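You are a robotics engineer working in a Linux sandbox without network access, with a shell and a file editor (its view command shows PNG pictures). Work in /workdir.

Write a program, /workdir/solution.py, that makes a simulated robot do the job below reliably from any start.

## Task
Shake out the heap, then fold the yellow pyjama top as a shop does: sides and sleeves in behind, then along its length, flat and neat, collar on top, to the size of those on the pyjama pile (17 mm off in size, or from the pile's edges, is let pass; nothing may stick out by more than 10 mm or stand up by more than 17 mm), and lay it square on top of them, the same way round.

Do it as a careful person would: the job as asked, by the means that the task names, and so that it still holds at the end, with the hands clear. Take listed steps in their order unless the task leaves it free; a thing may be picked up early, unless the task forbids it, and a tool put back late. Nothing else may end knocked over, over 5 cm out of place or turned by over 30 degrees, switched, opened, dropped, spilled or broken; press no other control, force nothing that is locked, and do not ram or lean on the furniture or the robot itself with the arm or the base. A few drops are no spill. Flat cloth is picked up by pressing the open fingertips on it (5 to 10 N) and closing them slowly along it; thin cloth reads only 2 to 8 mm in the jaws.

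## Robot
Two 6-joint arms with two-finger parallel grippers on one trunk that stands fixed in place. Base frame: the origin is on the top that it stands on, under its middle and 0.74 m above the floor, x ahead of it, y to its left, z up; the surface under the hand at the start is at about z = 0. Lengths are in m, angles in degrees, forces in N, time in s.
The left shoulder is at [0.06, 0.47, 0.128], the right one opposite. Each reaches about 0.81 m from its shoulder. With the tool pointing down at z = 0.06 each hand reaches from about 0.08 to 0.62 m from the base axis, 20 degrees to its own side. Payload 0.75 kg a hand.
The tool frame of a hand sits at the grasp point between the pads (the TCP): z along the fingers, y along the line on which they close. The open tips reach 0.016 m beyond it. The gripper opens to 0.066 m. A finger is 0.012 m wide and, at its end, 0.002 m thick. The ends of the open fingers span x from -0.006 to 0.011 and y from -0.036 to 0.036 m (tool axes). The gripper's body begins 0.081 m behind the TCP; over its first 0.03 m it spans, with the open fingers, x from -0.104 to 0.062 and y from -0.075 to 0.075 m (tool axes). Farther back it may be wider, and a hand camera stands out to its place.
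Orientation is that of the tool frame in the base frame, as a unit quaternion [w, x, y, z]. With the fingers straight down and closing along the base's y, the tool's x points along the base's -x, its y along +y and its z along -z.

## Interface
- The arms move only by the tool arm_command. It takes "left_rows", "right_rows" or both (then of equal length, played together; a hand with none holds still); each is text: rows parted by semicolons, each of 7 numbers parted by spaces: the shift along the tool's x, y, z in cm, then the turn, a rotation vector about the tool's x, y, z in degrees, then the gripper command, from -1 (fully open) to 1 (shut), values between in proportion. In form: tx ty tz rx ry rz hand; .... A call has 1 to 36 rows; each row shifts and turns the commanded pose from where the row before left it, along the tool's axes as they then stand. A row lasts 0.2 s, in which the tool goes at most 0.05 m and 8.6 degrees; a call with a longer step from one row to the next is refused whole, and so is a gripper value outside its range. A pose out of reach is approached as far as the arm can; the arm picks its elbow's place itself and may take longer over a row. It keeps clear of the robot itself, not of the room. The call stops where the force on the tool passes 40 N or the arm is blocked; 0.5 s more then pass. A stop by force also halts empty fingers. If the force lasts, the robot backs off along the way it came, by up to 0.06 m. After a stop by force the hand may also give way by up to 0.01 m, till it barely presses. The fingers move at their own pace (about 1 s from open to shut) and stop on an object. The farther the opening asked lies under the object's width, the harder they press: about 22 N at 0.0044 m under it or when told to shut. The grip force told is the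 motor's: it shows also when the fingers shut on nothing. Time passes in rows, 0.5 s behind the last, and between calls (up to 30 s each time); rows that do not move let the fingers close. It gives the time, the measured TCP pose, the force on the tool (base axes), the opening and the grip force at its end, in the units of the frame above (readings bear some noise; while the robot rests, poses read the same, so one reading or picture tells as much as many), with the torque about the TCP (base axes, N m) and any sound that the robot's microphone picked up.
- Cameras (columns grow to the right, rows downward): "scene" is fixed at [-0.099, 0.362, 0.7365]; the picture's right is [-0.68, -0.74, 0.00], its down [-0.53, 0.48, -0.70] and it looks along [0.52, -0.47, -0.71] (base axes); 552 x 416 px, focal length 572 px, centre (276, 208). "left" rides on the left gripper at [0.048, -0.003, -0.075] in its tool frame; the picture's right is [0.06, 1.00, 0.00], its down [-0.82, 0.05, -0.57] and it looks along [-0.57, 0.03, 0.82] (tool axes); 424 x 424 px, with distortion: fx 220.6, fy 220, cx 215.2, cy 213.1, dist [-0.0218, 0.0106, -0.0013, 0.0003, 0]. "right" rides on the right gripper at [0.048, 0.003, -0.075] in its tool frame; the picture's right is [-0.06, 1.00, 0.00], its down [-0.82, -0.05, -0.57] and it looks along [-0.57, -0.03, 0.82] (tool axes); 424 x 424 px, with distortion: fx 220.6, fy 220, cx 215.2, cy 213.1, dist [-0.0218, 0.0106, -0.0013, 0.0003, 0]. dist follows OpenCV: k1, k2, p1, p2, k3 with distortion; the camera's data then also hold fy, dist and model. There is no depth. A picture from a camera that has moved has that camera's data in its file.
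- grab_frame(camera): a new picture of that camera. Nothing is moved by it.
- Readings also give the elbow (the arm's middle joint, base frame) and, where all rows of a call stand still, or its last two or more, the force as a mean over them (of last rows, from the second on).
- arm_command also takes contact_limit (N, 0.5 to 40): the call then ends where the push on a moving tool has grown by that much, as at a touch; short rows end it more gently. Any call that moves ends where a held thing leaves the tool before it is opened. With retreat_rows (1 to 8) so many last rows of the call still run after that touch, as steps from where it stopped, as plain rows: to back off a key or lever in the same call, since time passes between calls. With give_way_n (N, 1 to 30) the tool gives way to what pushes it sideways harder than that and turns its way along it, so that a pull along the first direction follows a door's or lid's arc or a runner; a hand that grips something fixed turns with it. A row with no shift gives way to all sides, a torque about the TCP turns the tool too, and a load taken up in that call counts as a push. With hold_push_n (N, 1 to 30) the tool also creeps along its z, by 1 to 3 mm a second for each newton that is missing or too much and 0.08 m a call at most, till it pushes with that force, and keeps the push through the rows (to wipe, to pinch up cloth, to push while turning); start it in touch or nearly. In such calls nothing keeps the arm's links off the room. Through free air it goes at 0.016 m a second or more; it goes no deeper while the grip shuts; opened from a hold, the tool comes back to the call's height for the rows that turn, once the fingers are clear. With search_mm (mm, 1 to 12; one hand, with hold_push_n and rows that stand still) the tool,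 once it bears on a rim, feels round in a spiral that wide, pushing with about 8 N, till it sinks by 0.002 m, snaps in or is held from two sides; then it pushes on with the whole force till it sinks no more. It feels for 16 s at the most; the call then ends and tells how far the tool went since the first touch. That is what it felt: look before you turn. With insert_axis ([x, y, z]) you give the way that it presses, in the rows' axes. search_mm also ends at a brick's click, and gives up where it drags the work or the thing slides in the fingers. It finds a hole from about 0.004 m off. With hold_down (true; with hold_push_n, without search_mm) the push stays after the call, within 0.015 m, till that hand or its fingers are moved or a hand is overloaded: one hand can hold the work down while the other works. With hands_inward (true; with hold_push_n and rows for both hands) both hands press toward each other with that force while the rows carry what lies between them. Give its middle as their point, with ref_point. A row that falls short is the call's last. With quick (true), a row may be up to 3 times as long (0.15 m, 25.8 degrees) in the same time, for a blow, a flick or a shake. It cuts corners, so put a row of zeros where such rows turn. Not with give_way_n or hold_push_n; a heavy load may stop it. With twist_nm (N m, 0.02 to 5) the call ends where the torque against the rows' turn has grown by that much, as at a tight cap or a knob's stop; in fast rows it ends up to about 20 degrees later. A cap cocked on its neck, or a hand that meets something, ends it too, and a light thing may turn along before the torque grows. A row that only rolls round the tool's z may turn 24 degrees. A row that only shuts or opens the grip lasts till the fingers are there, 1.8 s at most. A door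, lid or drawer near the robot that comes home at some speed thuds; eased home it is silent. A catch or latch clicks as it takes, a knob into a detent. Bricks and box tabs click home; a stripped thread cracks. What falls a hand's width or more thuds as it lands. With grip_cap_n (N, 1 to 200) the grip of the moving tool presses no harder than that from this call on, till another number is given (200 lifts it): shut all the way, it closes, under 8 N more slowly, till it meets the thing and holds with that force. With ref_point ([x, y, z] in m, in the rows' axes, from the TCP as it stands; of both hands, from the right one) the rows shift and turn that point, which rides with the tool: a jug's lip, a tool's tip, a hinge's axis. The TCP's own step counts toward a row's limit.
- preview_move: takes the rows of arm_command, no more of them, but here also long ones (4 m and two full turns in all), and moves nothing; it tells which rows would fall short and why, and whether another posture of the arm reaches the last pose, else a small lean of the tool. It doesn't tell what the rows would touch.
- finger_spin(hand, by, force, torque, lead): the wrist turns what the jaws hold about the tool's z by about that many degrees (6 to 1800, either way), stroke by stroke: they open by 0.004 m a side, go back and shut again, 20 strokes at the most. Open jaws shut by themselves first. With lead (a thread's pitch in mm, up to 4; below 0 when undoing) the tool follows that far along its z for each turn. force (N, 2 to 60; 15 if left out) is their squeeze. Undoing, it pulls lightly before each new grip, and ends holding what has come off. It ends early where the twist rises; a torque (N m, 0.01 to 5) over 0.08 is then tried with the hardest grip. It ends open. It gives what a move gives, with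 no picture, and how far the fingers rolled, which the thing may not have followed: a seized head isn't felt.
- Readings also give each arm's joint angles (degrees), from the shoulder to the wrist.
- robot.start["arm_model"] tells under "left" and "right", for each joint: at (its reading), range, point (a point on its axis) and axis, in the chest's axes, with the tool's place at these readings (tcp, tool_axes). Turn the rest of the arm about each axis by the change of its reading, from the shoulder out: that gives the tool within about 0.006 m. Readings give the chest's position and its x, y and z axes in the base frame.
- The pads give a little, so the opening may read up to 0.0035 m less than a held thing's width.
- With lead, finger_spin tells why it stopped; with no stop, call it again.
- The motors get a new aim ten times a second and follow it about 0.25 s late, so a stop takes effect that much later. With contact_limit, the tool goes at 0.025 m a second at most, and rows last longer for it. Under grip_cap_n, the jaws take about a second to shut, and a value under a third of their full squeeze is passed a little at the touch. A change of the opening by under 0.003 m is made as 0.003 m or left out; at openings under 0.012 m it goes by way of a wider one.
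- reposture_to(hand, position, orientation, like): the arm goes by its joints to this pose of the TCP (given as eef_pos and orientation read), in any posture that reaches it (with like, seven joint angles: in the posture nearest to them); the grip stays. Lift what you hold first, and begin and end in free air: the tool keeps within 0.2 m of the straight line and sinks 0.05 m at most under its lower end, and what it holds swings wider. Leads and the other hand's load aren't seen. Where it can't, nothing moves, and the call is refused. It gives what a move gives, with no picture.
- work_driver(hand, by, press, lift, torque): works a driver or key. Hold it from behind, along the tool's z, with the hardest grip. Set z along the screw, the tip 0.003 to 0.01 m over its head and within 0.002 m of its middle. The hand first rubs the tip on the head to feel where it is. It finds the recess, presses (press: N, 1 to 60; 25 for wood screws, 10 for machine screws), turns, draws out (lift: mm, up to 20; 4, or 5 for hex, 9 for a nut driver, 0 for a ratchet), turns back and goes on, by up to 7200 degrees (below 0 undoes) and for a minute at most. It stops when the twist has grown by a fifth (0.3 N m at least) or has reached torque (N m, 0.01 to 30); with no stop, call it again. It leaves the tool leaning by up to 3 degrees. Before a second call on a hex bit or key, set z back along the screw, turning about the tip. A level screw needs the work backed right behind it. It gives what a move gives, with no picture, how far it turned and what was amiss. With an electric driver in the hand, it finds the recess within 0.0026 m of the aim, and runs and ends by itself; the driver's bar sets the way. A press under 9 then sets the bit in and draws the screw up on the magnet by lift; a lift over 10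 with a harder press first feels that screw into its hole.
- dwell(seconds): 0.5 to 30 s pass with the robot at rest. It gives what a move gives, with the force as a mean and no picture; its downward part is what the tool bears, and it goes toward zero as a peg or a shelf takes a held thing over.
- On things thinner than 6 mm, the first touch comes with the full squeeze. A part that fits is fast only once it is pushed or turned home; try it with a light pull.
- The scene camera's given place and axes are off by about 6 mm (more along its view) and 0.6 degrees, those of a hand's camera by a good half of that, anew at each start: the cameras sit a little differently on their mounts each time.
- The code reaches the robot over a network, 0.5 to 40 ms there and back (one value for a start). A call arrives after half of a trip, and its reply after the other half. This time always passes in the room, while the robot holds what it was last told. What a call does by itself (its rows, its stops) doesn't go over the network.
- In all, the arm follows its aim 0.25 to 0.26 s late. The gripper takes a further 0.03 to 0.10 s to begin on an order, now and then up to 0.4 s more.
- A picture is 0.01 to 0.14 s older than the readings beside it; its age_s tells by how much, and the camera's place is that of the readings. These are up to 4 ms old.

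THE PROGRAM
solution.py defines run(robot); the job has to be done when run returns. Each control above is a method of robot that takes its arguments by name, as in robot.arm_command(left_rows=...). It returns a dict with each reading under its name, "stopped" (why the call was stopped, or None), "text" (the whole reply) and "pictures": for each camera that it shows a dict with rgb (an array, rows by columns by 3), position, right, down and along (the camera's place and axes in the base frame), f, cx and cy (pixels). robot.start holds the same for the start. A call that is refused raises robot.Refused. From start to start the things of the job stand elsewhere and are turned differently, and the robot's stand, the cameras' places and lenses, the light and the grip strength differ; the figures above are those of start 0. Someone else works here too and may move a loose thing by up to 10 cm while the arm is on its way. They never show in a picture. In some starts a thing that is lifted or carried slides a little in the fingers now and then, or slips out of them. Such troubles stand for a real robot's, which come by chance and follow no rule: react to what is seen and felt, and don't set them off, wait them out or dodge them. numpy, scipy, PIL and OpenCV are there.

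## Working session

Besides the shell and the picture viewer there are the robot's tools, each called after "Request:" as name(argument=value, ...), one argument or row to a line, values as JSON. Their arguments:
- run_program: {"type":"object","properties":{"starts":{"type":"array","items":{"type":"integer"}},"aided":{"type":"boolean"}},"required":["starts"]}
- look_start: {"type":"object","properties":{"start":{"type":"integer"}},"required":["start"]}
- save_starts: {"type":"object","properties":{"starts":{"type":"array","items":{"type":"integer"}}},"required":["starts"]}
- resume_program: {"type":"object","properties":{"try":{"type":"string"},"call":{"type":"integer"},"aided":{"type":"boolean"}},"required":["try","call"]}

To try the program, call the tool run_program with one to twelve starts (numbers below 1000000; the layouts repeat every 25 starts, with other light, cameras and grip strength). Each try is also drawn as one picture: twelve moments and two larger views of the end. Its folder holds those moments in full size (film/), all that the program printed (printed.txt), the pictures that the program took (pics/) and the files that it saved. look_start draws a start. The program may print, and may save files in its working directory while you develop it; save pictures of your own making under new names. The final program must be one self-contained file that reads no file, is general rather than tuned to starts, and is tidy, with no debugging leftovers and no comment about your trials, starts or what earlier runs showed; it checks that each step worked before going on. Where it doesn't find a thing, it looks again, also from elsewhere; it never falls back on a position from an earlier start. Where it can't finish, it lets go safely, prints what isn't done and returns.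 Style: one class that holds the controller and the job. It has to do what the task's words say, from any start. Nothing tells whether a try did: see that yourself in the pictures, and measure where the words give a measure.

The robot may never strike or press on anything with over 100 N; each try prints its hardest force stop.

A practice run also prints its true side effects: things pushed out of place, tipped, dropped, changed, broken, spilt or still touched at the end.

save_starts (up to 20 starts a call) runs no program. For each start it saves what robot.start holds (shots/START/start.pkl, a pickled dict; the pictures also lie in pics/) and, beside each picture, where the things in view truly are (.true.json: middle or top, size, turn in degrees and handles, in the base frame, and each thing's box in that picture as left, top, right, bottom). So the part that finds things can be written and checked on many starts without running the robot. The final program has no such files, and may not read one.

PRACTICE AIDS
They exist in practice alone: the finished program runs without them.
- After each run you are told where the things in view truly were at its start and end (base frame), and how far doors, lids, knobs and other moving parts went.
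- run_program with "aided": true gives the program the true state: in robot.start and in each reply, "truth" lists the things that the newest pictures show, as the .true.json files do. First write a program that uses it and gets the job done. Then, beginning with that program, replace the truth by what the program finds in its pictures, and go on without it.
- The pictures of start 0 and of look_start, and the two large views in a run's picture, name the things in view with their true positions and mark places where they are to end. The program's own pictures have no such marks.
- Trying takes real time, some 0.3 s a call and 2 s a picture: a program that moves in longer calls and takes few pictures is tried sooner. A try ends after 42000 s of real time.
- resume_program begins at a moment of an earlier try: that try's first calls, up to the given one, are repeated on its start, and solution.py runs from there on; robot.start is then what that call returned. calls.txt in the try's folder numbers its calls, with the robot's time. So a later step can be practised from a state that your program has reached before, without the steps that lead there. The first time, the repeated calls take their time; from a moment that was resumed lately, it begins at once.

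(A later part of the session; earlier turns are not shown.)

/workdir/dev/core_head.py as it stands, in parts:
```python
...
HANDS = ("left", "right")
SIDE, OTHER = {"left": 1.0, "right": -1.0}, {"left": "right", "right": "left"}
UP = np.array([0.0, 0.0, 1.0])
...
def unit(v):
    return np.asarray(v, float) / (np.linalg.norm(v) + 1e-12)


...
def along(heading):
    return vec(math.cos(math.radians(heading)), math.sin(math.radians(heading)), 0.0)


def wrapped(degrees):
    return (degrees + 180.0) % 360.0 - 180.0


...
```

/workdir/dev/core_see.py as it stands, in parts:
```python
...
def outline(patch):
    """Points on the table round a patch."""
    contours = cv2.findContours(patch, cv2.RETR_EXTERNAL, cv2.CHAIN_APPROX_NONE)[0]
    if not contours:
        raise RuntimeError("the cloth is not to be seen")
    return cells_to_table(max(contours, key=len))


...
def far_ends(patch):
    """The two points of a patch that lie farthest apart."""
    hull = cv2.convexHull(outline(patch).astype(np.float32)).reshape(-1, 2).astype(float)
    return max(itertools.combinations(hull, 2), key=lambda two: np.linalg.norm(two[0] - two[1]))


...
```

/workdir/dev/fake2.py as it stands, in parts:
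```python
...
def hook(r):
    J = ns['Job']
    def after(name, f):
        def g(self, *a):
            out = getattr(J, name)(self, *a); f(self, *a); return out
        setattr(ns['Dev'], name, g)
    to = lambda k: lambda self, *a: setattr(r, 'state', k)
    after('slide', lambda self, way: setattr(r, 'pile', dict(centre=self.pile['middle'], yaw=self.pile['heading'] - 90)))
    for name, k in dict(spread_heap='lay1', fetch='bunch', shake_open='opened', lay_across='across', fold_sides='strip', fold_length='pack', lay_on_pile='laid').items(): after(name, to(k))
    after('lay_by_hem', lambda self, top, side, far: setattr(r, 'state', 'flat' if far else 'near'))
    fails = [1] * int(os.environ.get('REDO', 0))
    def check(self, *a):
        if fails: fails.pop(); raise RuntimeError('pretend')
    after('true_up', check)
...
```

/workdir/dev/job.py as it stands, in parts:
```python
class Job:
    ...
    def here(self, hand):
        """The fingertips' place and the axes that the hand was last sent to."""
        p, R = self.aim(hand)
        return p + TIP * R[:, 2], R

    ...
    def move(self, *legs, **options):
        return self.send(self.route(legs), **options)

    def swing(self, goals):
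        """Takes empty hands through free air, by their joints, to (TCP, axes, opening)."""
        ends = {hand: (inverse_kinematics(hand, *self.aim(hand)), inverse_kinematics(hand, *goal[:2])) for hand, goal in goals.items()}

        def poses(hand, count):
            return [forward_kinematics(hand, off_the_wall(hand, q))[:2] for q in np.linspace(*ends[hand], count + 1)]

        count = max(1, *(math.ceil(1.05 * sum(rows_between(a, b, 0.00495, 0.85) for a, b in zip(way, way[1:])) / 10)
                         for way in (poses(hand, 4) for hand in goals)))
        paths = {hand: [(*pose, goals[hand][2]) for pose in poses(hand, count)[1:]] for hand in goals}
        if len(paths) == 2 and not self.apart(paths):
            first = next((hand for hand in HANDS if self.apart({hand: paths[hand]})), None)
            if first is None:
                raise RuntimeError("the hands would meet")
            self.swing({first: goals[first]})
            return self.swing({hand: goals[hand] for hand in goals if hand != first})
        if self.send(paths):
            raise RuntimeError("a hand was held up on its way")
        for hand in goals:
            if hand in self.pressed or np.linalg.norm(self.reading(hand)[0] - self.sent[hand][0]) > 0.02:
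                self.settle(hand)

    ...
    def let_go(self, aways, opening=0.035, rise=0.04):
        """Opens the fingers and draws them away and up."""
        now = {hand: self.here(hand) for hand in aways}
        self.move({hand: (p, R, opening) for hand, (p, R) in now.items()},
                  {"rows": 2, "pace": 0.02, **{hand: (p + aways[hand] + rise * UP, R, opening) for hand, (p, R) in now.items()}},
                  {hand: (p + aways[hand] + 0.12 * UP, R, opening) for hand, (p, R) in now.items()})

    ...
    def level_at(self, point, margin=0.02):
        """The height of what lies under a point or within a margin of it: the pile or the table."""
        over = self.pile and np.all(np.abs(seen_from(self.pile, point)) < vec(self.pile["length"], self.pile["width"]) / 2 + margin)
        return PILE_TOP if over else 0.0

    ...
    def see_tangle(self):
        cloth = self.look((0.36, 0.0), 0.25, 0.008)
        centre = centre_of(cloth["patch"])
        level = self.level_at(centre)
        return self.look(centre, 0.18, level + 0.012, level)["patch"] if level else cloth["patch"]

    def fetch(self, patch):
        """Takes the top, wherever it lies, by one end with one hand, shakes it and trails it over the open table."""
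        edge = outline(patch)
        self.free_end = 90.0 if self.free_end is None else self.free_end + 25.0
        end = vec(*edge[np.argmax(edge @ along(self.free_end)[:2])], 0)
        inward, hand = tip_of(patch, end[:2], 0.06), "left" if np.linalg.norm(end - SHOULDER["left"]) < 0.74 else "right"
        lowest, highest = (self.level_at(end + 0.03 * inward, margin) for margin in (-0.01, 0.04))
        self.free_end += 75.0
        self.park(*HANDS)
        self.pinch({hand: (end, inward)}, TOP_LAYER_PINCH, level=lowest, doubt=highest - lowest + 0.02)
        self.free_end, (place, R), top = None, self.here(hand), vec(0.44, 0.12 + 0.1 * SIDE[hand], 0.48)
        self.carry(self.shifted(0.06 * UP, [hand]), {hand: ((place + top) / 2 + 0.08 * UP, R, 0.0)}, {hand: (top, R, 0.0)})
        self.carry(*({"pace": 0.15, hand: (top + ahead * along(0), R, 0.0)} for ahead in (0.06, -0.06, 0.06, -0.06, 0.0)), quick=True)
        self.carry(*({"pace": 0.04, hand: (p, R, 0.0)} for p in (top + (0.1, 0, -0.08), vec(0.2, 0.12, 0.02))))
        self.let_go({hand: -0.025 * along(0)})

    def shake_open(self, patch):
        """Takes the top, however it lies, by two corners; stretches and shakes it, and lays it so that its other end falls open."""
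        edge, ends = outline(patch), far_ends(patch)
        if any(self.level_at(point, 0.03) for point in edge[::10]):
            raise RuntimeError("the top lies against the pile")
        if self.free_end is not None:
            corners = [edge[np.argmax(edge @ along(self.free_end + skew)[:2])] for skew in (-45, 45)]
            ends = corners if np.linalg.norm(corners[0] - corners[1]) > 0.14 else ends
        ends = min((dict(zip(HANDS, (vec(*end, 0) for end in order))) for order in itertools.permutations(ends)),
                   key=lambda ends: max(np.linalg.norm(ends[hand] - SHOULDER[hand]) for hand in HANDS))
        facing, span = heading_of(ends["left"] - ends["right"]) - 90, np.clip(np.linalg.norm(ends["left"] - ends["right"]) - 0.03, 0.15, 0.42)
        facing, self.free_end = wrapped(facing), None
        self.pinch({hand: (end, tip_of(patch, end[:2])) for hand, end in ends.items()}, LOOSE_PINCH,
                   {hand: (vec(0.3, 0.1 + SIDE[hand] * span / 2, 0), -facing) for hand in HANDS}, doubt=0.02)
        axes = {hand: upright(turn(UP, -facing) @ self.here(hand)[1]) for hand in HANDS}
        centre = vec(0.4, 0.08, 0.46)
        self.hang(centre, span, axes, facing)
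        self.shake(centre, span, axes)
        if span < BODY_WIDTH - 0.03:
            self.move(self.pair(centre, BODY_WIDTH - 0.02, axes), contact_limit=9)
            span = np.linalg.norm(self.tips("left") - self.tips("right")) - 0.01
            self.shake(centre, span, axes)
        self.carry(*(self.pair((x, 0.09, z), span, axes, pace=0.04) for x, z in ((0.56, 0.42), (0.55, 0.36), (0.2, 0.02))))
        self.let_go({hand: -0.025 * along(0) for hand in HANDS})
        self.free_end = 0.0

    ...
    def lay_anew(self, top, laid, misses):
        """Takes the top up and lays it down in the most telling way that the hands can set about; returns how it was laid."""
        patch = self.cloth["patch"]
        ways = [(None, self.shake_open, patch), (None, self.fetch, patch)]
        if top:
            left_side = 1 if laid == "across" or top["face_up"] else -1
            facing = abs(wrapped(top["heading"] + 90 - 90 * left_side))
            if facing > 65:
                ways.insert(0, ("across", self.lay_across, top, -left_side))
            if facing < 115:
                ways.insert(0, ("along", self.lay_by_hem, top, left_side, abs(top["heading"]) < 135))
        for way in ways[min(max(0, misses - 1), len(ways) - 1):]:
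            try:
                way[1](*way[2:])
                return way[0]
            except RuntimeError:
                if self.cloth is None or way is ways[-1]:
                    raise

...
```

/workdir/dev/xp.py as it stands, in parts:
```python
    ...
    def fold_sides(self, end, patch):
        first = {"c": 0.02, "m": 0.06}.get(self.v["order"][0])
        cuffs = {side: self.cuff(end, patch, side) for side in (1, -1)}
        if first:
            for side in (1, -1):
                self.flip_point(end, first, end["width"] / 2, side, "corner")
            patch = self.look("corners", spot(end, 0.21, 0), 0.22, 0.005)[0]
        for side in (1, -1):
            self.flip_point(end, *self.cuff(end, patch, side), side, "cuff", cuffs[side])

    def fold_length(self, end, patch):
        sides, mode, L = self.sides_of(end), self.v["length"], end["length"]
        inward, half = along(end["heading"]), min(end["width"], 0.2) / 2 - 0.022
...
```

```bash
cd /workdir; grep -n "PRINT\|Error" /tmp/fk_start5/log.txt | cut -c1-200 | head -30; tail -12 solution.py
```

```text
77:[121.8 4 #115] PRINT While laying the top flat, the cloth has slipped or caught.
86:RuntimeError: the cloth has slipped or caught
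280:[425.6 12 #358] PRINT While laying the top on the pile, forced: shaking it out anew.
284:RuntimeError: forced
303:[450.6 12 #385] PRINT While laying the top on the pile, the cloth has slipped or caught.
307:RuntimeError: forced
318:RuntimeError: the cloth has slipped or caught
422:[614.3 16 #521] PRINT While laying the top flat, the cloth has slipped or caught.
432:RuntimeError: the cloth has slipped or caught
458:[648.9 17 #550] PRINT While laying the top flat, the cloth has slipped or caught.
468:RuntimeError: the cloth has slipped or caught
492:[683.1 18 #578] PRINT While laying the top flat, the hands would meet.
502:RuntimeError: the hands would meet
508:[686.3 18 #584] PRINT While laying the top flat, the hands would meet.
518:RuntimeError: the hands would meet
521:[686.3 18 #587] PRINT While laying the top flat, the hands would meet.
531:RuntimeError: the hands would meet
534:[686.3 18 #590] PRINT While laying the top flat, the hands would meet.
544:RuntimeError: the hands would meet
547:[686.3 18 #593] PRINT While laying the top flat, the hands would meet.
557:RuntimeError: the hands would meet
560:[686.3 18 #596] PRINT While laying the top flat, the hands would meet.
570:RuntimeError: the hands would meet
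573:[686.3 18 #599] PRINT While laying the top flat, the hands would meet.
583:RuntimeError: the hands would meet
586:[686.3 18 #602] PRINT While laying the top flat, the hands would meet.
596:RuntimeError: the hands would meet
599:[686.3 18 #605] PRINT While laying the top flat, the hands would meet.
609:RuntimeError: the hands would meet
612:[686.3 18 #608] PRINT While laying the top flat, the hands would meet.
        job.note(traceback.format_exc()); print("failed", e); job.give_up()
    except Exception as e:
        job.note(traceback.format_exc()); print("BUG", e)
    print(s, "real", round(time.time() - job.t0))


def variant(s, attempt):
    order = [0, 2, 3, 4, 5, 7, 8, 11, 14, 15, 20, 23]
    k = (order.index(s % 25) if s % 25 in order else s % 12) + max(0, attempt - 1)
    v = dict(ATTEMPTS=2, FORCED=1, CAP=9500)
    v.update(TOP_LAYER_PINCH=(Pinch(0.05, 0.04, 0, True), Pinch(0.036, 0.044, 0, True), Pinch(0.05, 0.04, 0, False))[k % 3], EXTRA_LENGTH=(0.018, 0.024)[k // 3 % 2])
    return v
```

```bash
cd /workdir; sed -n 450,535p /tmp/fk_start5/log.txt | cut -c1-220
```

```text
[638.7 17 #546]    13 {'hold_push_n': 7.0, 'insert_axis': [0.4568, -0.0113, 0.8895]} l [ 0.501 -0.005 -0.003] e[-0. -0. -8.] F[-0.2, -0.1, -0.2] g0.004 
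[638.7 17 #546] PINCH lay_by_hem left 0.004
[639.8 17 #547]    3  r [ 0.193 -0.031  0.006] e[0. 0. 0.] F[0.1, -0.1, 0.2] g0.0399993 
[642.9 17 #548]    13 {'hold_push_n': 7.0, 'insert_axis': [0.0, -0.0698, 0.9976]} r [ 0.192 -0.011 -0.003] e[ 0.  0. -8.] F[0.1, -0.1, 0.2] g0.004 
[642.9 17 #548] PINCH lay_by_hem right 0.004
[647.4 17 #549]    20  l [0.3   0.198 0.47 ] e[-0.  0. -0.] F[-0.2, -0.1, -0.2] g0.004 r [ 0.3   -0.108  0.47 ] e[0. 0. 0.] F[0.1, -0.1, 0.2] g0.004 
[648.9 17 #550]    5 {'quick': True} l [0.3   0.198 0.47 ] e[0. 0. 0.] F[-0.2, -0.1, -0.2] g0.004 r [ 0.3   -0.108  0.47 ] e[0. 0. 0.] F[0.1, -0.1, 0.2] g0.0 left the tool
[648.9 17 #550] STOP lay_by_hem left the tool
[648.9 17 #550] PRINT While laying the top flat, the cloth has slipped or caught.
[648.9 17 #550] PUT DOWN Traceback (most recent call last):
  File "<string>", line 1249, in lay_flat
  File "<string>", line 1231, in lay_anew
  File "/workdir/dev/fake2.py", line 77, in g
    out = getattr(J, name)(self, *a); f(self, *a); return out
  File "<string>", line 1171, in lay_by_hem
  File "<string>", line 1032, in shake
  File "<string>", line 1505, in carry
  File "<string>", line 963, in carry
RuntimeError: the cloth has slipped or caught

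[648.9 17 #553] KEEP 42 g_mishap {'neck': [0, 0, 1], 'top_z': 0, 'own_corners': 0} PILES {}
[650.9 17 #554]    7  r [ 0.3   -0.138  0.59 ] e[0. 0. 0.] F[0.1, -0.1, 0.2] g0.034999800000000005 
[653.8 17 #555]    12  r [ 0.328 -0.319  0.328] e[-0.  0.  0.] F[0.1, -0.1, 0.2] g0.066 
[657.5 17 #557]    11  l [0.5   0.07  0.025] e[ 0. -0.  0.] F[-0.2, -0.1, -0.2] g0.004 
[658.2 17 #558]    1  l [0.5   0.07  0.025] e[ 0. -0.  0.] F[-0.2, -0.1, -0.2] g0.034999800000000005 
[659.9 17 #559]    6  l [0.5   0.07  0.145] e[-0. -0.  0.] F[-0.2, -0.1, -0.2] g0.034999800000000005 
[663.2 17 #560]    14  l [0.229 0.217 0.359] e[-0. -0.  0.] F[-0.2, -0.1, -0.2] g0.066 r [ 0.229 -0.118  0.359] e[-0. -0.  0.] F[0.1, -0.1, 0.2] g0.066 
[665.6 17 #564]    4  l [0.33  0.212 0.361] e[0. 0. 0.] F[-0.2, -0.1, -0.2] g0.066 r [ 0.33  -0.112  0.361] e[-0. -0.  0.] F[0.1, -0.1, 0.2] g0.066 
[666.8 17 #567]    3  l [0.431 0.214 0.36 ] e[ 0.  0. -0.] F[-0.2, -0.1, -0.2] g0.066 r [ 0.409 -0.132  0.354] e[-0. -0.  0.] F[0.1, -0.1, 0.2] g0.066 
[666.8 17 #569] KEEP 43 top {'neck': [0, 0, 1], 'top_z': 0, 'own_corners': 0} PILES {}
[666.8 17 #569] SQUARE_END {'middle': array([ 0.34 , -0.032,  0.   ]), 'heading': 91.952, 'width': 0.327, 'fit': 1.0, 'length': 0.284}
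[666.8 17 #569] SEE_TOP {'middle': array([ 0.34 , -0.032,  0.   ]), 'heading': 91.952, 'width': 0.327, 'fit': 1.0, 'length': 0.284, 'face_up': False, 'curled': []}
[669.4 17 #570]    10  l [ 0.193 -0.031  0.126] e[-0.  0. -0.] F[-0.2, -0.1, -0.2] g0.0399993 
[673.5 17 #571]    18  r [ 0.487 -0.021  0.126] e[-0. -0.  0.] F[0.1, -0.1, 0.2] g0.0399993 
[673.5 17 #573] BARED 0.0
[674.7 17 #574]    3  l [ 0.193 -0.031  0.031] e[-0.  0.  0.] F[-0.2, -0.1, -0.2] g0.0399993 r [ 0.487 -0.021  0.031] e[-0. -0.  0.] F[0.1, -0.1, 0.2] g0.0399993 
[675.8 17 #575]    3  l [ 0.193 -0.031  0.006] e[-0.  0. -0.] F[-0.2, -0.1, -0.2] g0.0399993 
[678.9 17 #576]    13 {'hold_push_n': 7.0, 'insert_axis': [0.2582, -0.0698, 0.9636]} l [ 0.192 -0.011 -0.003] e[-0.  0. -8.] F[-0.2, -0.1, -0.2] g0.004 
[678.9 17 #576] PINCH lay_across left 0.004
[680.0 17 #577]    3  r [ 0.487 -0.021  0.006] e[-0. -0.  0.] F[0.1, -0.1, 0.2] g0.0399993 
[683.1 17 #578]    13 {'hold_push_n': 7.0, 'insert_axis': [-0.2582, 0.0698, 0.9636]} r [ 0.486 -0.001 -0.003] e[-0. -0. -8.] F[0.1, -0.1, 0.2] g0.004 
[683.1 17 #578] PINCH lay_across right 0.004
[683.1 18 #578] PRINT While laying the top flat, the hands would meet.
[683.1 18 #578] PUT DOWN Traceback (most recent call last):
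  File "<string>", line 1249, in lay_flat
  File "<string>", line 1231, in lay_anew
  File "/workdir/dev/fake2.py", line 77, in g
    out = getattr(J, name)(self, *a); f(self, *a); return out
  File "<string>", line 1184, in lay_across
  File "<string>", line 1505, in carry
  File "<string>", line 961, in carry
  File "<string>", line 805, in route
RuntimeError: the hands would meet

[683.1 18 #581] KEEP 44 g_mishap {'neck': [0, 0, 1], 'top_z': 0, 'own_corners': 0} PILES {}
[684.1 18 #582]    2  l [ 0.192 -0.011 -0.008] e[-0.  0. -0.] F[-0.2, -0.1, -0.2] g0.004 r [ 0.486 -0.001 -0.008] e[-0. -0. -0.] F[0.1, -0.1, 0.2] g0.004 
[684.8 18 #583]    1  l [ 0.192 -0.011 -0.008] e[-0.  0. -0.] F[-0.2, -0.1, -0.2] g0.034999800000000005 r [ 0.486 -0.001 -0.008] e[-0. -0. -0.] F[0.1, -0.1, 0.2] g0.034999800000000005 
[686.3 18 #584]    5  l [ 0.192 -0.011  0.112] e[-0.  0. -0.] F[-0.2, -0.1, -0.2] g0.034999800000000005 r [ 0.486 -0.001  0.112] e[-0. -0. -0.] F[0.1, -0.1, 0.2] g0.034999800000000005 
[686.3 18 #584] PRINT While laying the top flat, the hands would meet.
[686.3 18 #584] PUT DOWN Traceback (most recent call last):
  File "<string>", line 1242, in lay_flat
  File "<string>", line 1471, in g
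  File "<string>", line 1211, in see_top
  File "<string>", line 901, in look
  File "<string>", line 1524, in survey
  File "<string>", line 885, in survey
  File "<string>", line 854, in view_from
  File "<string>", line 829, in swing
RuntimeError: the hands would meet

[686.3 18 #587] KEEP 45 g_mishap {'neck': [0, 0, 1], 'top_z': 0, 'own_corners': 0} PILES {}
[686.3 18 #587] PRINT While laying the top flat, the hands would meet.
[686.3 18 #587] PUT DOWN Traceback (most recent call last):
  File "<string>", line 1242, in lay_flat
  File "<string>", line 1471, in g
  File "<string>", line 1211, in see_top
  File "<string>", line 901, in look
  File "<string>", line 1524, in survey
  File "<string>", line 885, in survey
  File "<string>", line 854, in view_from
  File "<string>", line 829, in swing
RuntimeError: the hands would meet

[686.3 18 #590] KEEP 46 g_mishap {'neck': [0, 0, 1], 'top_z': 0, 'own_corners': 0} PILES {}
[686.3 18 #590] PRINT While laying the top flat, the hands would meet.
[686.3 18 #590] PUT DOWN Traceback (most recent call last):
```

```bash
cd /workdir/dev; python3 - <<'E'
s=open('job.py').read()
old='''            facing = abs(wrapped(top["heading"] + 90 - 90 * left_side))
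            if facing > 65:
                ways.insert(0, ("across", self.lay_across, top, -left_side))
            if facing < 115:
'''
new='''            facing = wrapped(top["heading"] + 90 - 90 * left_side)
            if -115 < wrapped(facing + 180) < 60:
                ways.insert(0, ("across", self.lay_across, top, -left_side))
            if abs(facing) < 115:
'''
assert old in s; s=s.replace(old,new)
old='''            if first is None:
                raise RuntimeError("the hands would meet")
            self.swing({first: goals[first]})
            return self.swing({hand: goals[hand] for hand in goals if hand != first})
'''
new='''            if first:
                self.swing({first: goals[first]})
                return self.swing({OTHER[first]: goals[OTHER[first]]})
            if parted:
                raise RuntimeError("the hands would meet")
            away = 0.07 * unit(self.here("left")[0] - self.here("right")[0])
            self.move({hand: (self.here(hand)[0] + SIDE[hand] * away + 0.05 * UP, self.here(hand)[1], self.opening[hand]) for hand in HANDS})
            return self.swing(goals, parted=True)
'''
assert old in s; s=s.replace(old,new).replace("def swing(self, goals):","def swing(self, goals, parted=False):")
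old='''        self.let_go({hand: -0.025 * along(0)})

    def shake_open'''
new='''        self.let_go({hand: -0.025 * along(0)})
        self.check_clear(self.see_tangle())

    def check_clear(self, patch):
        if any(self.level_at(point, 0.01) for point in outline(patch)[::10]):
            raise RuntimeError("the top lies against the pile")

    def shake_open'''
assert old in s; s=s.replace(old,new)
old='''        edge, ends = outline(patch), far_ends(patch)
        if any(self.level_at(point, 0.03) for point in edge[::10]):
            raise RuntimeError("the top lies against the pile")
'''
new='''        edge, ends = outline(patch), far_ends(patch)
        self.check_clear(patch)
'''
assert old in s; s=s.replace(old,new)
open('job.py','w').write(s)
s=open('fake2.py').read()
s=s.replace("fetch='bunch', ","").replace("    fails = [1]","""    def clear(self, patch):
        if caller_is('fetch'): r.state = 'bunch'
        else: J.check_clear(self, patch)
    caller_is = lambda n: sys._getframe(2).f_code.co_name == n
    ns['Dev'].check_clear = clear
    fails = [1]""")
open('fake2.py','w').write(s)
E
./mk devrun.py v10.py; cd /workdir; (SLIP=0.03 python3 dev/fake2.py 5 7 > /tmp/a.txt 2>&1 &  python3 dev/fake2.py 2 8 > /tmp/b.txt 2>&1; wait); cat /tmp/a.txt /tmp/b.txt | cut -c1-150
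```

```text
While laying the top flat, the cloth has slipped or caught.
While laying the top on the pile, forced: shaking it out anew.
While laying the top on the pile, the cloth has slipped or caught.
While laying the top flat, the cloth has slipped or caught.
While laying the top flat, the cloth has slipped or caught.
done
5 real 26
sim time 1024 releases 25
While laying the top on the pile, forced: shaking it out anew.
done
7 real 21
sim time 788 releases 19
While laying the top on the pile, forced: shaking it out anew.
done
2 real 21
sim time 810 releases 19
While laying the top on the pile, forced: shaking it out anew.
done
8 real 21
sim time 819 releases 19
```

Request:
run_program(
  starts=[100,102,103,104,105,107,108,111,114,115,120,123],
  aided=true,
)

```text
start 100: the program ran to its end; ended at 1139 s after 930 calls; force stops 0; side effects: none; picture: runs/028_start100/film.png
truly, at the start (base frame, m): yellow pyjama top middle [0.288, 0.057, 0.032], its own corners (two of the hem, then the upper outer ends) [[0.209, 0.053, 0.001], [0.281, 0.062, 0.001], [0.337, -0.041, 0.001], [0.233, 0.134, 0.001]], the middle of its top edge [0.372, 0.035, 0.005], 20% lying open; folded pyjama top middle [0.374, -0.37, 0.031], turned -88.0 degrees; folded pyjama top middle [0.384, -0.365, 0.01], turned -91.0 degrees
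truly, at the end (base frame, m): yellow pyjama top middle [0.301, 0.079, 0.016], its own corners (two of the hem, then the upper outer ends) [[0.429, 0.127, 0.006], [0.183, 0.246, 0.001], [0.468, 0.173, 0.003], [0.193, -0.05, 0.025]], the middle of its top edge [0.356, -0.007, 0.005], 43% lying open; folded pyjama top middle [0.38, -0.386, 0.031], turned -92.0 degrees
While laying the top on the pile, forced: shaking it out anew.
failed the top does not come to lie flat
100 real 9164

start 102: the program ran to its end; ended at 1133 s after 914 calls; force stops 0; side effects: none; picture: runs/028_start102/film.png
truly, at the start (base frame, m): yellow pyjama top middle [0.282, 0.039, 0.032], its own corners (two of the hem, then the upper outer ends) [[0.361, 0.044, 0.001], [0.289, 0.035, 0.001], [0.233, 0.137, 0.001], [0.337, -0.038, 0.001]], the middle of its top edge [0.198, 0.061, 0.005], 20% lying open; folded pyjama top middle [0.385, -0.43, 0.031], turned -69.0 degrees; folded pyjama top middle [0.393, -0.422, 0.01], turned -71.0 degrees
truly, at the end (base frame, m): yellow pyjama top middle [0.367, 0.063, 0.007], its own corners (two of the hem, then the upper outer ends) [[0.206, 0.206, 0.007], [0.211, -0.046, 0.018], [0.446, -0.135, 0.006], [0.506, 0.249, 0.009]], the middle of its top edge [0.502, 0.066, 0.002], 73% lying open; folded pyjama top middle [0.394, -0.441, 0.031], turned -74.0 degrees; folded pyjama top middle [0.405, -0.433, 0.01], turned -74.0 degrees
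While laying the top on the pile, forced: shaking it out anew.
failed the top does not come to lie flat
102 real 9281

start 103: the program ran to its end; ended at 1176 s after 927 calls; force stops 0; side effects: none; picture: runs/028_start103/film.png
truly, at the start (base frame, m): yellow pyjama top middle [0.288, 0.057, 0.032], its own corners (two of the hem, then the upper outer ends) [[0.209, 0.053, 0.001], [0.281, 0.062, 0.001], [0.337, -0.041, 0.001], [0.233, 0.134, 0.001]], the middle of its top edge [0.372, 0.035, 0.005], 20% lying open; folded pyjama top middle [0.266, -0.358, 0.031], turned -59.0 degrees; folded pyjama top middle [0.271, -0.353, 0.01], turned -61.0 degrees
truly, at the end (base frame, m): yellow pyjama top middle [0.33, 0.038, 0.008], its own corners (two of the hem, then the upper outer ends) [[0.195, 0.246, 0.02], [0.312, -0.025, 0.017], [0.378, -0.119, 0.022], [0.509, 0.199, 0.003]], the middle of its top edge [0.478, -0.059, 0.002], 69% lying open; folded pyjama top middle [0.279, -0.368, 0.031], turned -66.0 degrees; folded pyjama top middle [0.286, -0.366, 0.01], turned -65.0 degrees
While laying the top on the pile, the top has not come to the pile's size: shaking it out anew.
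BUG cap
103 real 9509

start 104: the program ran to its end; ended at 1134 s after 919 calls; force stops 0; side effects: none; picture: runs/028_start104/film.png
truly, at the start (base frame, m): yellow pyjama top middle [0.288, 0.057, 0.032], its own corners (two of the hem, then the upper outer ends) [[0.209, 0.053, 0.001], [0.281, 0.062, 0.001], [0.337, -0.041, 0.001], [0.233, 0.134, 0.001]], the middle of its top edge [0.372, 0.035, 0.005], 20% lying open; folded pyjama top middle [0.458, -0.412, 0.031], turned -117.0 degrees; folded pyjama top middle [0.467, -0.408, 0.01], turned -119.0 degrees
truly, at the end (base frame, m): yellow pyjama top middle [0.383, 0.053, 0.008], its own corners (two of the hem, then the upper outer ends) [[0.521, 0.184, 0.006], [0.606, 0.038, 0.002], [0.445, -0.145, 0.001], [0.187, 0.203, 0.007]], the middle of its top edge [0.217, -0.047, 0.01], 81% lying open; folded pyjama top middle [0.456, -0.413, 0.031], turned -121.0 degrees; folded pyjama top middle [0.462, -0.416, 0.01], turned -121.0 degrees
While laying the top on the pile, forced: shaking it out anew.
failed the top does not come to lie flat
104 real 9482

start 105: the program ran to its end; ended at 1207 s after 949 calls; force stops 0; side effects: none; picture: runs/028_start105/film.png
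truly, at the start (base frame, m): yellow pyjama top middle [0.282, 0.039, 0.032], its own corners (two of the hem, then the upper outer ends) [[0.361, 0.044, 0.001], [0.289, 0.035, 0.001], [0.233, 0.137, 0.001], [0.337, -0.038, 0.001]], the middle of its top edge [0.198, 0.061, 0.005], 20% lying open; folded pyjama top middle [0.359, -0.411, 0.031], turned -77.0 degrees; folded pyjama top middle [0.369, -0.398, 0.01], turned -80.0 degrees
truly, at the end (base frame, m): yellow pyjama top middle [0.394, 0.05, 0.004], its own corners (two of the hem, then the upper outer ends) [[0.164, 0.2, 0.007], [0.18, -0.121, 0.002], [0.517, -0.171, 0.007], [0.5, 0.288, 0.012]], the middle of its top edge [0.587, 0.062, 0.002], 97% lying open; folded pyjama top middle [0.369, -0.425, 0.031], turned -78.0 degrees; folded pyjama top middle [0.383, -0.416, 0.01], turned -78.0 degrees
While laying the top on the pile, the top has not come to the pile's size: shaking it out anew.
failed the top does not come to lie flat
105 real 9362

start 107: the program ran to its end; ended at 1182 s after 921 calls; force stops 0; side effects: pj top is still touched; picture: runs/028_start107/film.png
truly, at the start (base frame, m): yellow pyjama top middle [0.288, 0.057, 0.032], its own corners (two of the hem, then the upper outer ends) [[0.209, 0.053, 0.001], [0.281, 0.062, 0.001], [0.337, -0.041, 0.001], [0.233, 0.134, 0.001]], the middle of its top edge [0.372, 0.035, 0.005], 20% lying open; folded pyjama top middle [0.347, -0.354, 0.031], turned -61.0 degrees; folded pyjama top middle [0.353, -0.349, 0.01], turned -64.0 degrees
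truly, at the end (base frame, m): yellow pyjama top middle [0.328, 0.046, 0.008], its own corners (two of the hem, then the upper outer ends) [[0.2, 0.188, 0.002], [0.216, -0.073, 0.008], [0.382, -0.094, 0.001], [0.473, 0.191, 0.016]], the middle of its top edge [0.504, 0.037, 0.006], 64% lying open; folded pyjama top middle [0.365, -0.363, 0.01], turned -66.0 degrees; folded pyjama top middle [0.356, -0.366, 0.031], turned -66.0 degrees
While laying the top on the pile, forced: shaking it out anew.
BUG cap
107 real 9507

start 108: the program ran to its end; ended at 1217 s after 949 calls; force stops 0; side effects: pj top is still touched; picture: runs/028_start108/film.png
truly, at the start (base frame, m): yellow pyjama top middle [0.282, 0.039, 0.032], its own corners (two of the hem, then the upper outer ends) [[0.361, 0.044, 0.001], [0.289, 0.035, 0.001], [0.233, 0.137, 0.001], [0.337, -0.038, 0.001]], the middle of its top edge [0.198, 0.061, 0.005], 20% lying open; folded pyjama top middle [0.44, -0.411, 0.031], turned -89.0 degrees; folded pyjama top middle [0.45, -0.408, 0.01], turned -92.0 degrees
truly, at the end (base frame, m): yellow pyjama top middle [0.335, 0.044, 0.011], its own corners (two of the hem, then the upper outer ends) [[0.48, 0.005, 0.002], [0.442, 0.157, 0.002], [0.226, 0.195, 0.01], [0.376, -0.078, 0.012]], the middle of its top edge [0.225, -0.039, 0.013], 60% lying open; folded pyjama top middle [0.46, -0.425, 0.01], turned -93.0 degrees; folded pyjama top middle [0.447, -0.423, 0.031], turned -93.0 degrees
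While laying the top on the pile, forced: shaking it out anew.
BUG cap
108 real 9509

start 111: the program ran to its end; ended at 1215 s after 831 calls; force stops 0; side effects: pj pile was pushed out of place; pj top is still touched; picture: runs/028_start111/film.png
truly, at the start (base frame, m): yellow pyjama top middle [0.282, 0.039, 0.032], its own corners (two of the hem, then the upper outer ends) [[0.361, 0.043, 0.001], [0.289, 0.034, 0.001], [0.233, 0.137, 0.001], [0.337, -0.038, 0.001]], the middle of its top edge [0.198, 0.061, 0.005], 20% lying open
truly, at the end (base frame, m): yellow pyjama top middle [0.399, -0.175, 0.057], its own corners (two of the hem, then the upper outer ends) [[0.444, -0.142, 0.05], [0.462, -0.188, 0.053], [0.398, -0.111, 0.057], [0.448, -0.188, 0.053]], the middle of its top edge [0.483, -0.125, 0.043], 25% lying open; folded pyjama top middle [0.404, -0.164, 0.031], turned -62.0 degrees; folded pyjama top middle [0.413, -0.161, 0.01], turned -62.0 degrees
While laying the top on the pile, the top has not come to lie square on the pile: shaking it out anew.
BUG cap
111 real 9516

start 114: the program ran to its end; ended at 1169 s after 861 calls; force stops 0; side effects: pj top is still touched; picture: runs/028_start114/film.png
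truly, at the start (base frame, m): yellow pyjama top middle [0.288, 0.057, 0.032], its own corners (two of the hem, then the upper outer ends) [[0.209, 0.053, 0.001], [0.281, 0.062, 0.001], [0.337, -0.041, 0.001], [0.233, 0.134, 0.001]], the middle of its top edge [0.372, 0.035, 0.005], 20% lying open; folded pyjama top middle [0.287, -0.399, 0.031], turned -70.0 degrees; folded pyjama top middle [0.295, -0.389, 0.01], turned -72.0 degrees
truly, at the end (base frame, m): yellow pyjama top middle [0.361, 0.132, 0.007], its own corners (two of the hem, then the upper outer ends) [[0.584, 0.192, 0.015], [0.508, -0.045, 0.015], [0.182, -0.054, 0.01], [0.328, 0.253, 0.001]], the middle of its top edge [0.177, 0.207, 0.003], 83% lying open; folded pyjama top middle [0.294, -0.411, 0.031], turned -76.0 degrees
While laying the top on the pile, the top has not come to the pile's size: shaking it out anew.
BUG cap
114 real 9523

start 115: the program ran to its end; ended at 1230 s after 946 calls; force stops 0; side effects: none; picture: runs/028_start115/film.png
truly, at the start (base frame, m): yellow pyjama top middle [0.288, 0.057, 0.032], its own corners (two of the hem, then the upper outer ends) [[0.209, 0.053, 0.001], [0.281, 0.062, 0.001], [0.337, -0.041, 0.001], [0.233, 0.134, 0.001]], the middle of its top edge [0.372, 0.035, 0.005], 20% lying open; folded pyjama top middle [0.39, -0.343, 0.031], turned -104.0 degrees; folded pyjama top middle [0.4, -0.343, 0.01], turned -106.0 degrees
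truly, at the end (base frame, m): yellow pyjama top middle [0.348, 0.075, 0.01], its own corners (two of the hem, then the upper outer ends) [[0.356, 0.184, 0.002], [0.26, 0.247, 0.026], [0.221, -0.058, 0.029], [0.531, 0.122, 0.005]], the middle of its top edge [0.389, -0.087, 0.002], 66% lying open; folded pyjama top middle [0.4, -0.361, 0.031], turned -108.0 degrees; folded pyjama top middle [0.412, -0.365, 0.01], turned -108.0 degrees
While laying the top on the pile, the top has not come to the pile's size: shaking it out anew.
failed the top does not come to lie flat
115 real 9478

start 120: the program ran to its end; ended at 1235 s after 884 calls; force stops 0; side effects: none; picture: runs/028_start120/film.png
truly, at the start (base frame, m): yellow pyjama top middle [0.282, 0.039, 0.032], its own corners (two of the hem, then the upper outer ends) [[0.361, 0.044, 0.001], [0.289, 0.035, 0.001], [0.233, 0.137, 0.001], [0.337, -0.038, 0.001]], the middle of its top edge [0.198, 0.061, 0.005], 20% lying open; folded pyjama top middle [0.455, -0.344, 0.031], turned -118.0 degrees; folded pyjama top middle [0.464, -0.34, 0.01], turned -121.0 degrees
truly, at the end (base frame, m): yellow pyjama top middle [0.277, 0.038, 0.012], its own corners (two of the hem, then the upper outer ends) [[0.19, 0.051, 0.024], [0.224, 0.0, 0.023], [0.233, 0.08, 0.013], [0.236, -0.017, 0.018]], the middle of its top edge [0.147, 0.029, 0.002], 28% lying open; folded pyjama top middle [0.454, -0.355, 0.031], turned -123.0 degrees; folded pyjama top middle [0.461, -0.356, 0.01], turned -123.0 degrees
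While laying the top on the pile, forced: shaking it out anew.
While laying the top flat, the fingers get no hold on the cloth.
BUG cap
120 real 9522

start 123: the program ran to its end; ended at 1164 s after 890 calls; force stops 0; side effects: pj top is still touched; picture: runs/028_start123/film.png
truly, at the start (base frame, m): yellow pyjama top middle [0.282, 0.039, 0.032], its own corners (two of the hem, then the upper outer ends) [[0.361, 0.044, 0.001], [0.289, 0.035, 0.001], [0.233, 0.137, 0.001], [0.337, -0.038, 0.001]], the middle of its top edge [0.198, 0.061, 0.005], 20% lying open; folded pyjama top middle [0.455, -0.416, 0.031], turned -113.0 degrees; folded pyjama top middle [0.464, -0.411, 0.01], turned -116.0 degrees
truly, at the end (base frame, m): yellow pyjama top middle [0.352, 0.062, 0.011], its own corners (two of the hem, then the upper outer ends) [[0.398, 0.047, 0.002], [0.509, 0.212, 0.002], [0.207, 0.221, 0.022], [0.389, -0.096, 0.009]], the middle of its top edge [0.218, -0.034, 0.027], 65% lying open
While laying the top on the pile, the top has not come to lie square on the pile: shaking it out anew.
BUG cap
123 real 9506
```

```bash
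cd /workdir
for s in 100 102 103 104 105 107 108 111 114 115 120 123; do echo "== $s"; grep -h "ATTEMPT\|GOOD\|FAULT_OF\|OVERHANGS\|PINCH draw\|PINCH lay_on\|PRINT" runs/028_start$s/log.txt | tr '\n' ' ' | sed 's/\[\([0-9]*\)\.[0-9] [0-9]* #[0-9]*\] /\n\1 /g' | cut -c1-170 | sed 's/{.*TOP_LAYER_PINCH.: Pinch//' | paste -sd'|' | cut -c1-1300; done
```

```text
== 100
|108 ATTEMPT 1 (depth=0.05, opening=0.04, tilt=0, sweep=True), 'EXTRA_LENGTH': 0.018} |409 PINCH lay_on_pile left 0.0075 |418 PINCH lay_on_pile right 0.0081 |452 OVERHANGS [[ 0.0032 -0.1566] |452 OVERHANGS [[-0.0333  0.0219] |470 PINCH draw_out left 0.0075 |479 PINCH draw_out right 0.0047 |518 OVERHANGS [[ 0.003  -0.1746] |518 OVERHANGS [[-0.0127  0.0137] |518 FAULT_OF None |518 GOOD 1 |518 PRINT While laying the top on the pile, forced: shaking it out anew. |600 ATTEMPT 2 (depth=0.036, opening=0.044, tilt=0, sweep=True), 'EXTRA_LENGTH': 0.018} |1135 PRINT failed the top does not come to lie flat |1139 PRINT 100 real 9164 
== 102
|107 ATTEMPT 1 (depth=0.036, opening=0.044, tilt=0, sweep=True), 'EXTRA_LENGTH': 0.018} |383 PINCH lay_on_pile left 0.0062 |393 PINCH lay_on_pile right 0.0089 |421 OVERHANGS [[ 0.0014 -0.177 ] |421 OVERHANGS [[-0.0171  0.0049] |438 PINCH draw_out left 0.0065 |447 PINCH draw_out right 0.0049 |481 OVERHANGS [[ 0.0014 -0.1744] |481 OVERHANGS [[-0.0176  0.0054] |481 FAULT_OF the top has not come to lie square on the pile |490 OVERHANGS [[ 0.0014 -0.1744] |490 OVERHANGS [[-0.0176  0.0052] |507 PINCH draw_out left 0.0073 |516 PINCH draw_out right 0.0049 |550 OVERHANGS [[ 0.0014 -0.1725] |550 OVERHANGS [[-0.0138  0.0045] |550 FAULT_OF None |550 GOOD 1 |550 PRINT While laying the top on the pile, forced: shaking it out anew. |624 ATTEMPT 2 (depth=0.05, opening=0.04, tilt=0, sweep=False), 'EXTRA_LENGTH':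 0.018} |1129 PRINT failed the top does not come to lie flat |1133 PRINT 102 real 9281 
== 103
|108 ATTEMPT 1 (depth=0.05, opening=0.04, tilt=0, sweep=False), 'EXTRA_LENGTH': 0.018} |390 PINCH lay_on_pile left 0.0068 |400 PINCH lay_on_pile right 0.0084 |430 OVERHANGS [[ 0.0098 -0.0242] |430 OVERHANGS [[-0.0384  0.0058] |448 PINCH draw_out left 0.0066 |452 PINCH draw_out right 0.0088 |489 OVERHANGS [[ 0.003  -0.1786] |489 OVERHANGS [[-0.0162  0.0033] |489 FAULT_OF the top has not come to the pile's size |500 OVERHANGS [[ 0.003  -0.1786] |500 OVERHANGS [[-0.0181  0.0025] |518 PINCH draw_out left 0.0044 |528 PINCH draw_out right 0.0082 |570 OVERHANGS [[ 0.003  -0.2038] |570 OVERHANGS [[-0.0126  0.0007] |570 FAULT_OF the top has not come to the pile's size |581 OVERHANGS [[ 0.003  -0.2038] |581 OVERHANGS [[-0.0126  0.0007] |600 PINCH draw_out left 0.0064 |604 PINCH draw_out right 0.008 |646 OVERHANGS [[ 0.003  -0.2055] |646 OVERHANGS [[-0.0136 -0.0009] |646 FAULT_OF the top has not come to the pile's size |646 PRINT While laying the top on the pile, the top has not come to the pile's size: shaking it out anew. |729 ATTEMPT 2 (depth=0.05, opening=0.04, tilt=0, sweep=True), 'EXTRA_LENGTH': 0.024} |1176 PRINT BUG cap |1176 PRINT 103 real 9509 
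== 104
|109 ATTEMPT 1 (depth=0.05, opening=0.04, tilt=0, sweep=True), 'EXTRA_LENGTH': 0.024} |393 PINCH lay_on_pile left 0.0059 |402 PINCH lay_on_pile right 0.0077 |435 OVERHANGS [[-0.0018 -0.15  ] |435 OVERHANGS [[-0.0143  0.0037] |452 PINCH draw_out left 0.007 |461 PINCH draw_out right 0.0056 |498 OVERHANGS [[-0.0018 -0.1689] |498 OVERHANGS [[-0.0105  0.0043] |498 FAULT_OF None |498 GOOD 1 |498 PRINT While laying the top on the pile, forced: shaking it out anew. |564 ATTEMPT 2 (depth=0.036, opening=0.044, tilt=0, sweep=True), 'EXTRA_LENGTH': 0.024} |1128 PRINT failed the top does not come to lie flat |1134 PRINT 104 real 9482 
== 105
|104 ATTEMPT 1 (depth=0.036, opening=0.044, tilt=0, sweep=True), 'EXTRA_LENGTH': 0.024} |413 PINCH lay_on_pile left 0.0074 |422 PINCH lay_on_pile right 0.007 |454 OVERHANGS [[-0.2041 -0.0027] |454 OVERHANGS [[ 0.0112 -0.0178] |465 PINCH draw_out left 0.002 |470 PINCH draw_out right 0.0059 |508 OVERHANGS [[-0.2129 -0.0009] |508 OVERHANGS [[-0.0049 -0.0105] |508 FAULT_OF the top has not come to the pile's size |521 OVERHANGS [[-0.2116 -0.0014] |521 OVERHANGS [[-0.0049 -0.0099] |553 OVERHANGS [[-0.2129 -0.002 ] |553 OVERHANGS [[-0.003  -0.0096] |553 FAULT_OF the top has not come to the pile's size |566 OVERHANGS [[-0.2126 -0.0017] |566 OVERHANGS [[-0.003  -0.0091] |598 OVERHANGS [[-0.2146 -0.0011] |598 OVERHANGS [[-0.003  -0.0088] |598 FAULT_OF the top has not come to the pile's size |598 PRINT While laying the top on the pile, the top has not come to the pile's size: shaking it out anew. |679 ATTEMPT 2 (depth=0.05, opening=0.04, tilt=0, sweep=False), 'EXTRA_LENGTH': 0.024} |1202 PRINT failed the top does not come to lie flat |1206 PRINT 105 real 9362 
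== 107
|110 ATTEMPT 1 (depth=0.05, opening=0.04, tilt=0, sweep=False), 'EXTRA_LENGTH': 0.024} |473 PINCH lay_on_pile left 0.0064 |478 PINCH lay_on_pile right 0.007 |508 OVERHANGS [[ 0.0015 -0.1565] |508 OVERHANGS [[-0.0236  0.0105] |521 PINCH draw_out left 0.0067 |527 PINCH draw_out right 0.0 |534 PINCH draw_out right 0.0023 |570 OVERHANGS [[ 0.0014 -0.176 ] |570 OVERHANGS [[-0.0081  0.0056] |570 FAULT_OF None |570 GOOD 1 |570 PRINT While laying the top on the pile, forced: shaking it out anew. |638 ATTEMPT 2 (depth=0.05, opening=0.04, tilt=0, sweep=True), 'EXTRA_LENGTH': 0.018} |1182 PRINT BUG cap |1182 PRINT 107 real 9507 
== 108
|105 ATTEMPT 1 (depth=0.05, opening=0.04, tilt=0, sweep=True), 'EXTRA_LENGTH': 0.018} |520 PINCH lay_on_pile left 0.0073 |525 PINCH lay_on_pile right 0.0073 |560 OVERHANGS [[ 0.0046 -0.1676] |560 OVERHANGS [[-0.0284  0.0188] |578 PINCH draw_out left 0.0066 |587 PINCH draw_out right 0.0063 |627 OVERHANGS [[-0.0007 -0.1713] |627 OVERHANGS [[-0.0144  0.0125] |627 FAULT_OF None |627 GOOD 1 |627 PRINT While laying the top on the pile, forced: shaking it out anew. |700 ATTEMPT 2 (depth=0.036, opening=0.044, tilt=0, sweep=True), 'EXTRA_LENGTH': 0.018} |1216 PRINT BUG cap |1216 PRINT 108 real 9509 
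== 111
|115 ATTEMPT 1 (depth=0.036, opening=0.044, tilt=0, sweep=True), 'EXTRA_LENGTH': 0.018} |386 PINCH lay_on_pile left 0.007 |395 PINCH lay_on_pile right 0.0078 |433 OVERHANGS [[-0.0011 -0.0619] |433 OVERHANGS [[-0.0248  0.0054] |446 PINCH draw_out left 0.0035 |450 PINCH draw_out right 0.0 |456 PINCH draw_out right 0.0 |462 PINCH draw_out right 0.0012 |468 PINCH draw_out right 0.002 |511 OVERHANGS [[ 0.0007 -0.1148] |511 OVERHANGS [[-0.0156  0.0069] |511 FAULT_OF the top has not come to lie square on the pile |532 OVERHANGS [[-0.0011 -0.113 ] |532 OVERHANGS [[-0.0165  0.0069] |549 PINCH draw_out left 0.0043 |558 PINCH draw_out right 0.0031 |602 OVERHANGS [[-0.0011 -0.2043] |602 OVERHANGS [[-0.0037  0.005 ] |602 FAULT_OF the top has not come to lie square on the pile |622 OVERHANGS [[ 0.0007 -0.2043] |622 OVERHANGS [[-0.0037  0.0042] |635 PINCH draw_out left 0.0031 |639 PINCH draw_out right 0.0031 |682 OVERHANGS [[-0.0011 -0.1978] |682 OVERHANGS [[-0.0053  0.0052] |682 FAULT_OF the top has not come to lie square on the pile |682 PRINT While laying the top on the pile, the top has not come to lie square on the pile: shaking it out anew. |752 ATTEMPT 2 (depth=0.05, opening=0.04, tilt=0, sweep=False), 'EXTRA_LENGTH': 0.018} |1156 PINCH lay_on_pile left 0.0078 |1166 PINCH lay_on_pile rig
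== 114
|108 ATTEMPT 1 (depth=0.05, opening=0.04, tilt=0, sweep=False), 'EXTRA_LENGTH': 0.018} |396 PINCH lay_on_pile left 0.0068 |405 PINCH lay_on_pile right 0.0077 |442 OVERHANGS [[ 0.0011 -0.1479] |442 OVERHANGS [[-0.0408  0.0078] |455 PINCH draw_out left 0.0059 |460 PINCH draw_out right 0.0055 |500 OVERHANGS [[ 0.001  -0.1679] |500 OVERHANGS [[-0.021   0.0024] |500 FAULT_OF the top has not come to the pile's size |512 OVERHANGS [[ 0.001  -0.1639] |512 OVERHANGS [[-0.0209  0.0024] |529 PINCH draw_out left 0.0073 |540 PINCH draw_out right 0.0066 |581 OVERHANGS [[ 0.001  -0.1739] |581 OVERHANGS [[-0.025   0.0017] |581 FAULT_OF the top has not come to the pile's size |592 OVERHANGS [[ 0.001  -0.1739] |592 OVERHANGS [[-0.025   0.0017] |606 PINCH draw_out left 0.0046 |612 PINCH draw_out right 0.0055 |656 OVERHANGS [[ 0.001  -0.1779] |656 OVERHANGS [[-0.015  -0.0023] |656 FAULT_OF the top has not come to the pile's size |656 PRINT While laying the top on the pile, the top has not come to the pile's size: shaking it out anew. |731 ATTEMPT 2 (depth=0.05, opening=0.04, tilt=0, sweep=True), 'EXTRA_LENGTH': 0.024} |1169 PRINT BUG cap |1169 PRINT 114 real 9523 
== 115
|116 ATTEMPT 1 (depth=0.05, opening=0.04, tilt=0, sweep=True), 'EXTRA_LENGTH': 0.024} |375 PINCH lay_on_pile left 0.0078 |384 PINCH lay_on_pile right 0.0084 |424 OVERHANGS [[ 0.0133 -0.1717] |424 OVERHANGS [[-0.0117  0.01  ] |441 PINCH draw_out left 0.0078 |450 PINCH draw_out right 0.0064 |491 OVERHANGS [[ 0.0049 -0.1661] |491 OVERHANGS [[-0.016   0.0124] |491 FAULT_OF the top has not come to lie square on the pile |508 OVERHANGS [[ 0.003  -0.1637] |508 OVERHANGS [[-0.0179  0.0134] |525 PINCH draw_out left 0.0067 |534 PINCH draw_out right 0.0062 |574 OVERHANGS [[ 0.0011 -0.1627] |574 OVERHANGS [[-0.0169  0.012 ] |574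 FAULT_OF the top has not come to the pile's size |590 OVERHANGS [[ 0.003  -0.1637] |590 OVERHANGS [[-0.0169  0.011 ] |607 PINCH draw_out left 0.007 |612 PINCH draw_out right 0.0034 |657 OVERHANGS [[ 0.003  -0.1632] |657 OVERHANGS [[-0.0131  0.0071] |657 FAULT_OF the top has not come to the pile's size |657 PRINT While laying the top on the pile, the top has not come to the pile's size: shaking it out anew. |737 ATTEMPT 2 (depth=0.036, opening=0.044, tilt=0, sweep=True), 'EXTRA_LENGTH': 0.024} |1225 PRINT failed the top does not come to lie flat |1229 PRINT 115 real 9478 
== 120
|113 ATTEMPT 1 (depth=0.036, opening=0.044, tilt=0, sweep=True), 'EXTRA_LENGTH': 0.024} |501 PINCH lay_on_pile left 0.0069 |506 PINCH lay_on_pile right 0.0079 |546 OVERHANGS [[ 0.0119 -0.1572] |546 OVERHANGS [[-0.0047 -0.0003] |587 OVERHANGS [[ 0.003  -0.1583] |587 OVERHANGS [[-0.0069  0.0019] |587 FAULT_OF None |587 GOOD 1 |587 PRINT While laying the top on the pile, forced: shaking it out anew. |655 ATTEMPT 2 (depth=0.05, opening=0.04, tilt=0, sweep=False), 'EXTRA_LENGTH': 0.024} |734 PRINT While laying the top flat, the fingers get no hold on the cloth. |1234 PRINT BUG cap |1234 PRINT 120 real 9522 
== 123
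|108 ATTEMPT 1 (depth=0.05, opening=0.04, tilt=0, sweep=False), 'EXTRA_LENGTH': 0.024} |511 PINCH lay_on_pile left 0.0083 |521 PINCH lay_on_pile right 0.0075 |554 OVERHANGS [[ 0.0023 -0.152 ] |554 OVERHANGS [[-0.021   0.012 ] |572 PINCH draw_out left 0.0065 |577 PINCH draw_out right 0.0018 |611 OVERHANGS [[ 0.0013 -0.1575] |611 OVERHANGS [[-0.0168  0.0108] |611 FAULT_OF the top has not come to lie square on the pile |622 OVERHANGS [[ 0.0013 -0.1575] |622 OVERHANGS [[-0.0168  0.0112] |640 PINCH draw_out left 0.0062 |645 PINCH draw_out right 0.0 |652 PINCH draw_out right 0.0 |659 PINCH draw_out right 0.0018 |697 OVERHANGS [[ 0.0013 -0.1269] |697 OVERHANGS [[-0.0208  0.0132] |697 FAULT_OF the top has not come to lie square on the pile |708 OVERHANGS [[ 0.0051 -0.1269] |708 OVERHANGS [[-0.0211  0.0153] |721 PINCH draw_out left 0.007 |730 PINCH draw_out right 0.0031 |764 OVERHANGS [[-0.0007 -0.1249] |764 OVERHANGS [[-0.0196  0.0112] |764 FAULT_OF the top has not come to lie square on the pile |764 PRINT While laying the top on the pile, the top has not come to lie square on the pile: shaking it out anew. |840 ATTEMPT 2 (depth=0.05, opening=0.04, tilt=0, sweep=True), 'EXTRA_LENGTH': 0.018} |1163 PRINT BUG cap |1163 PRINT 123 real 9506 
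```

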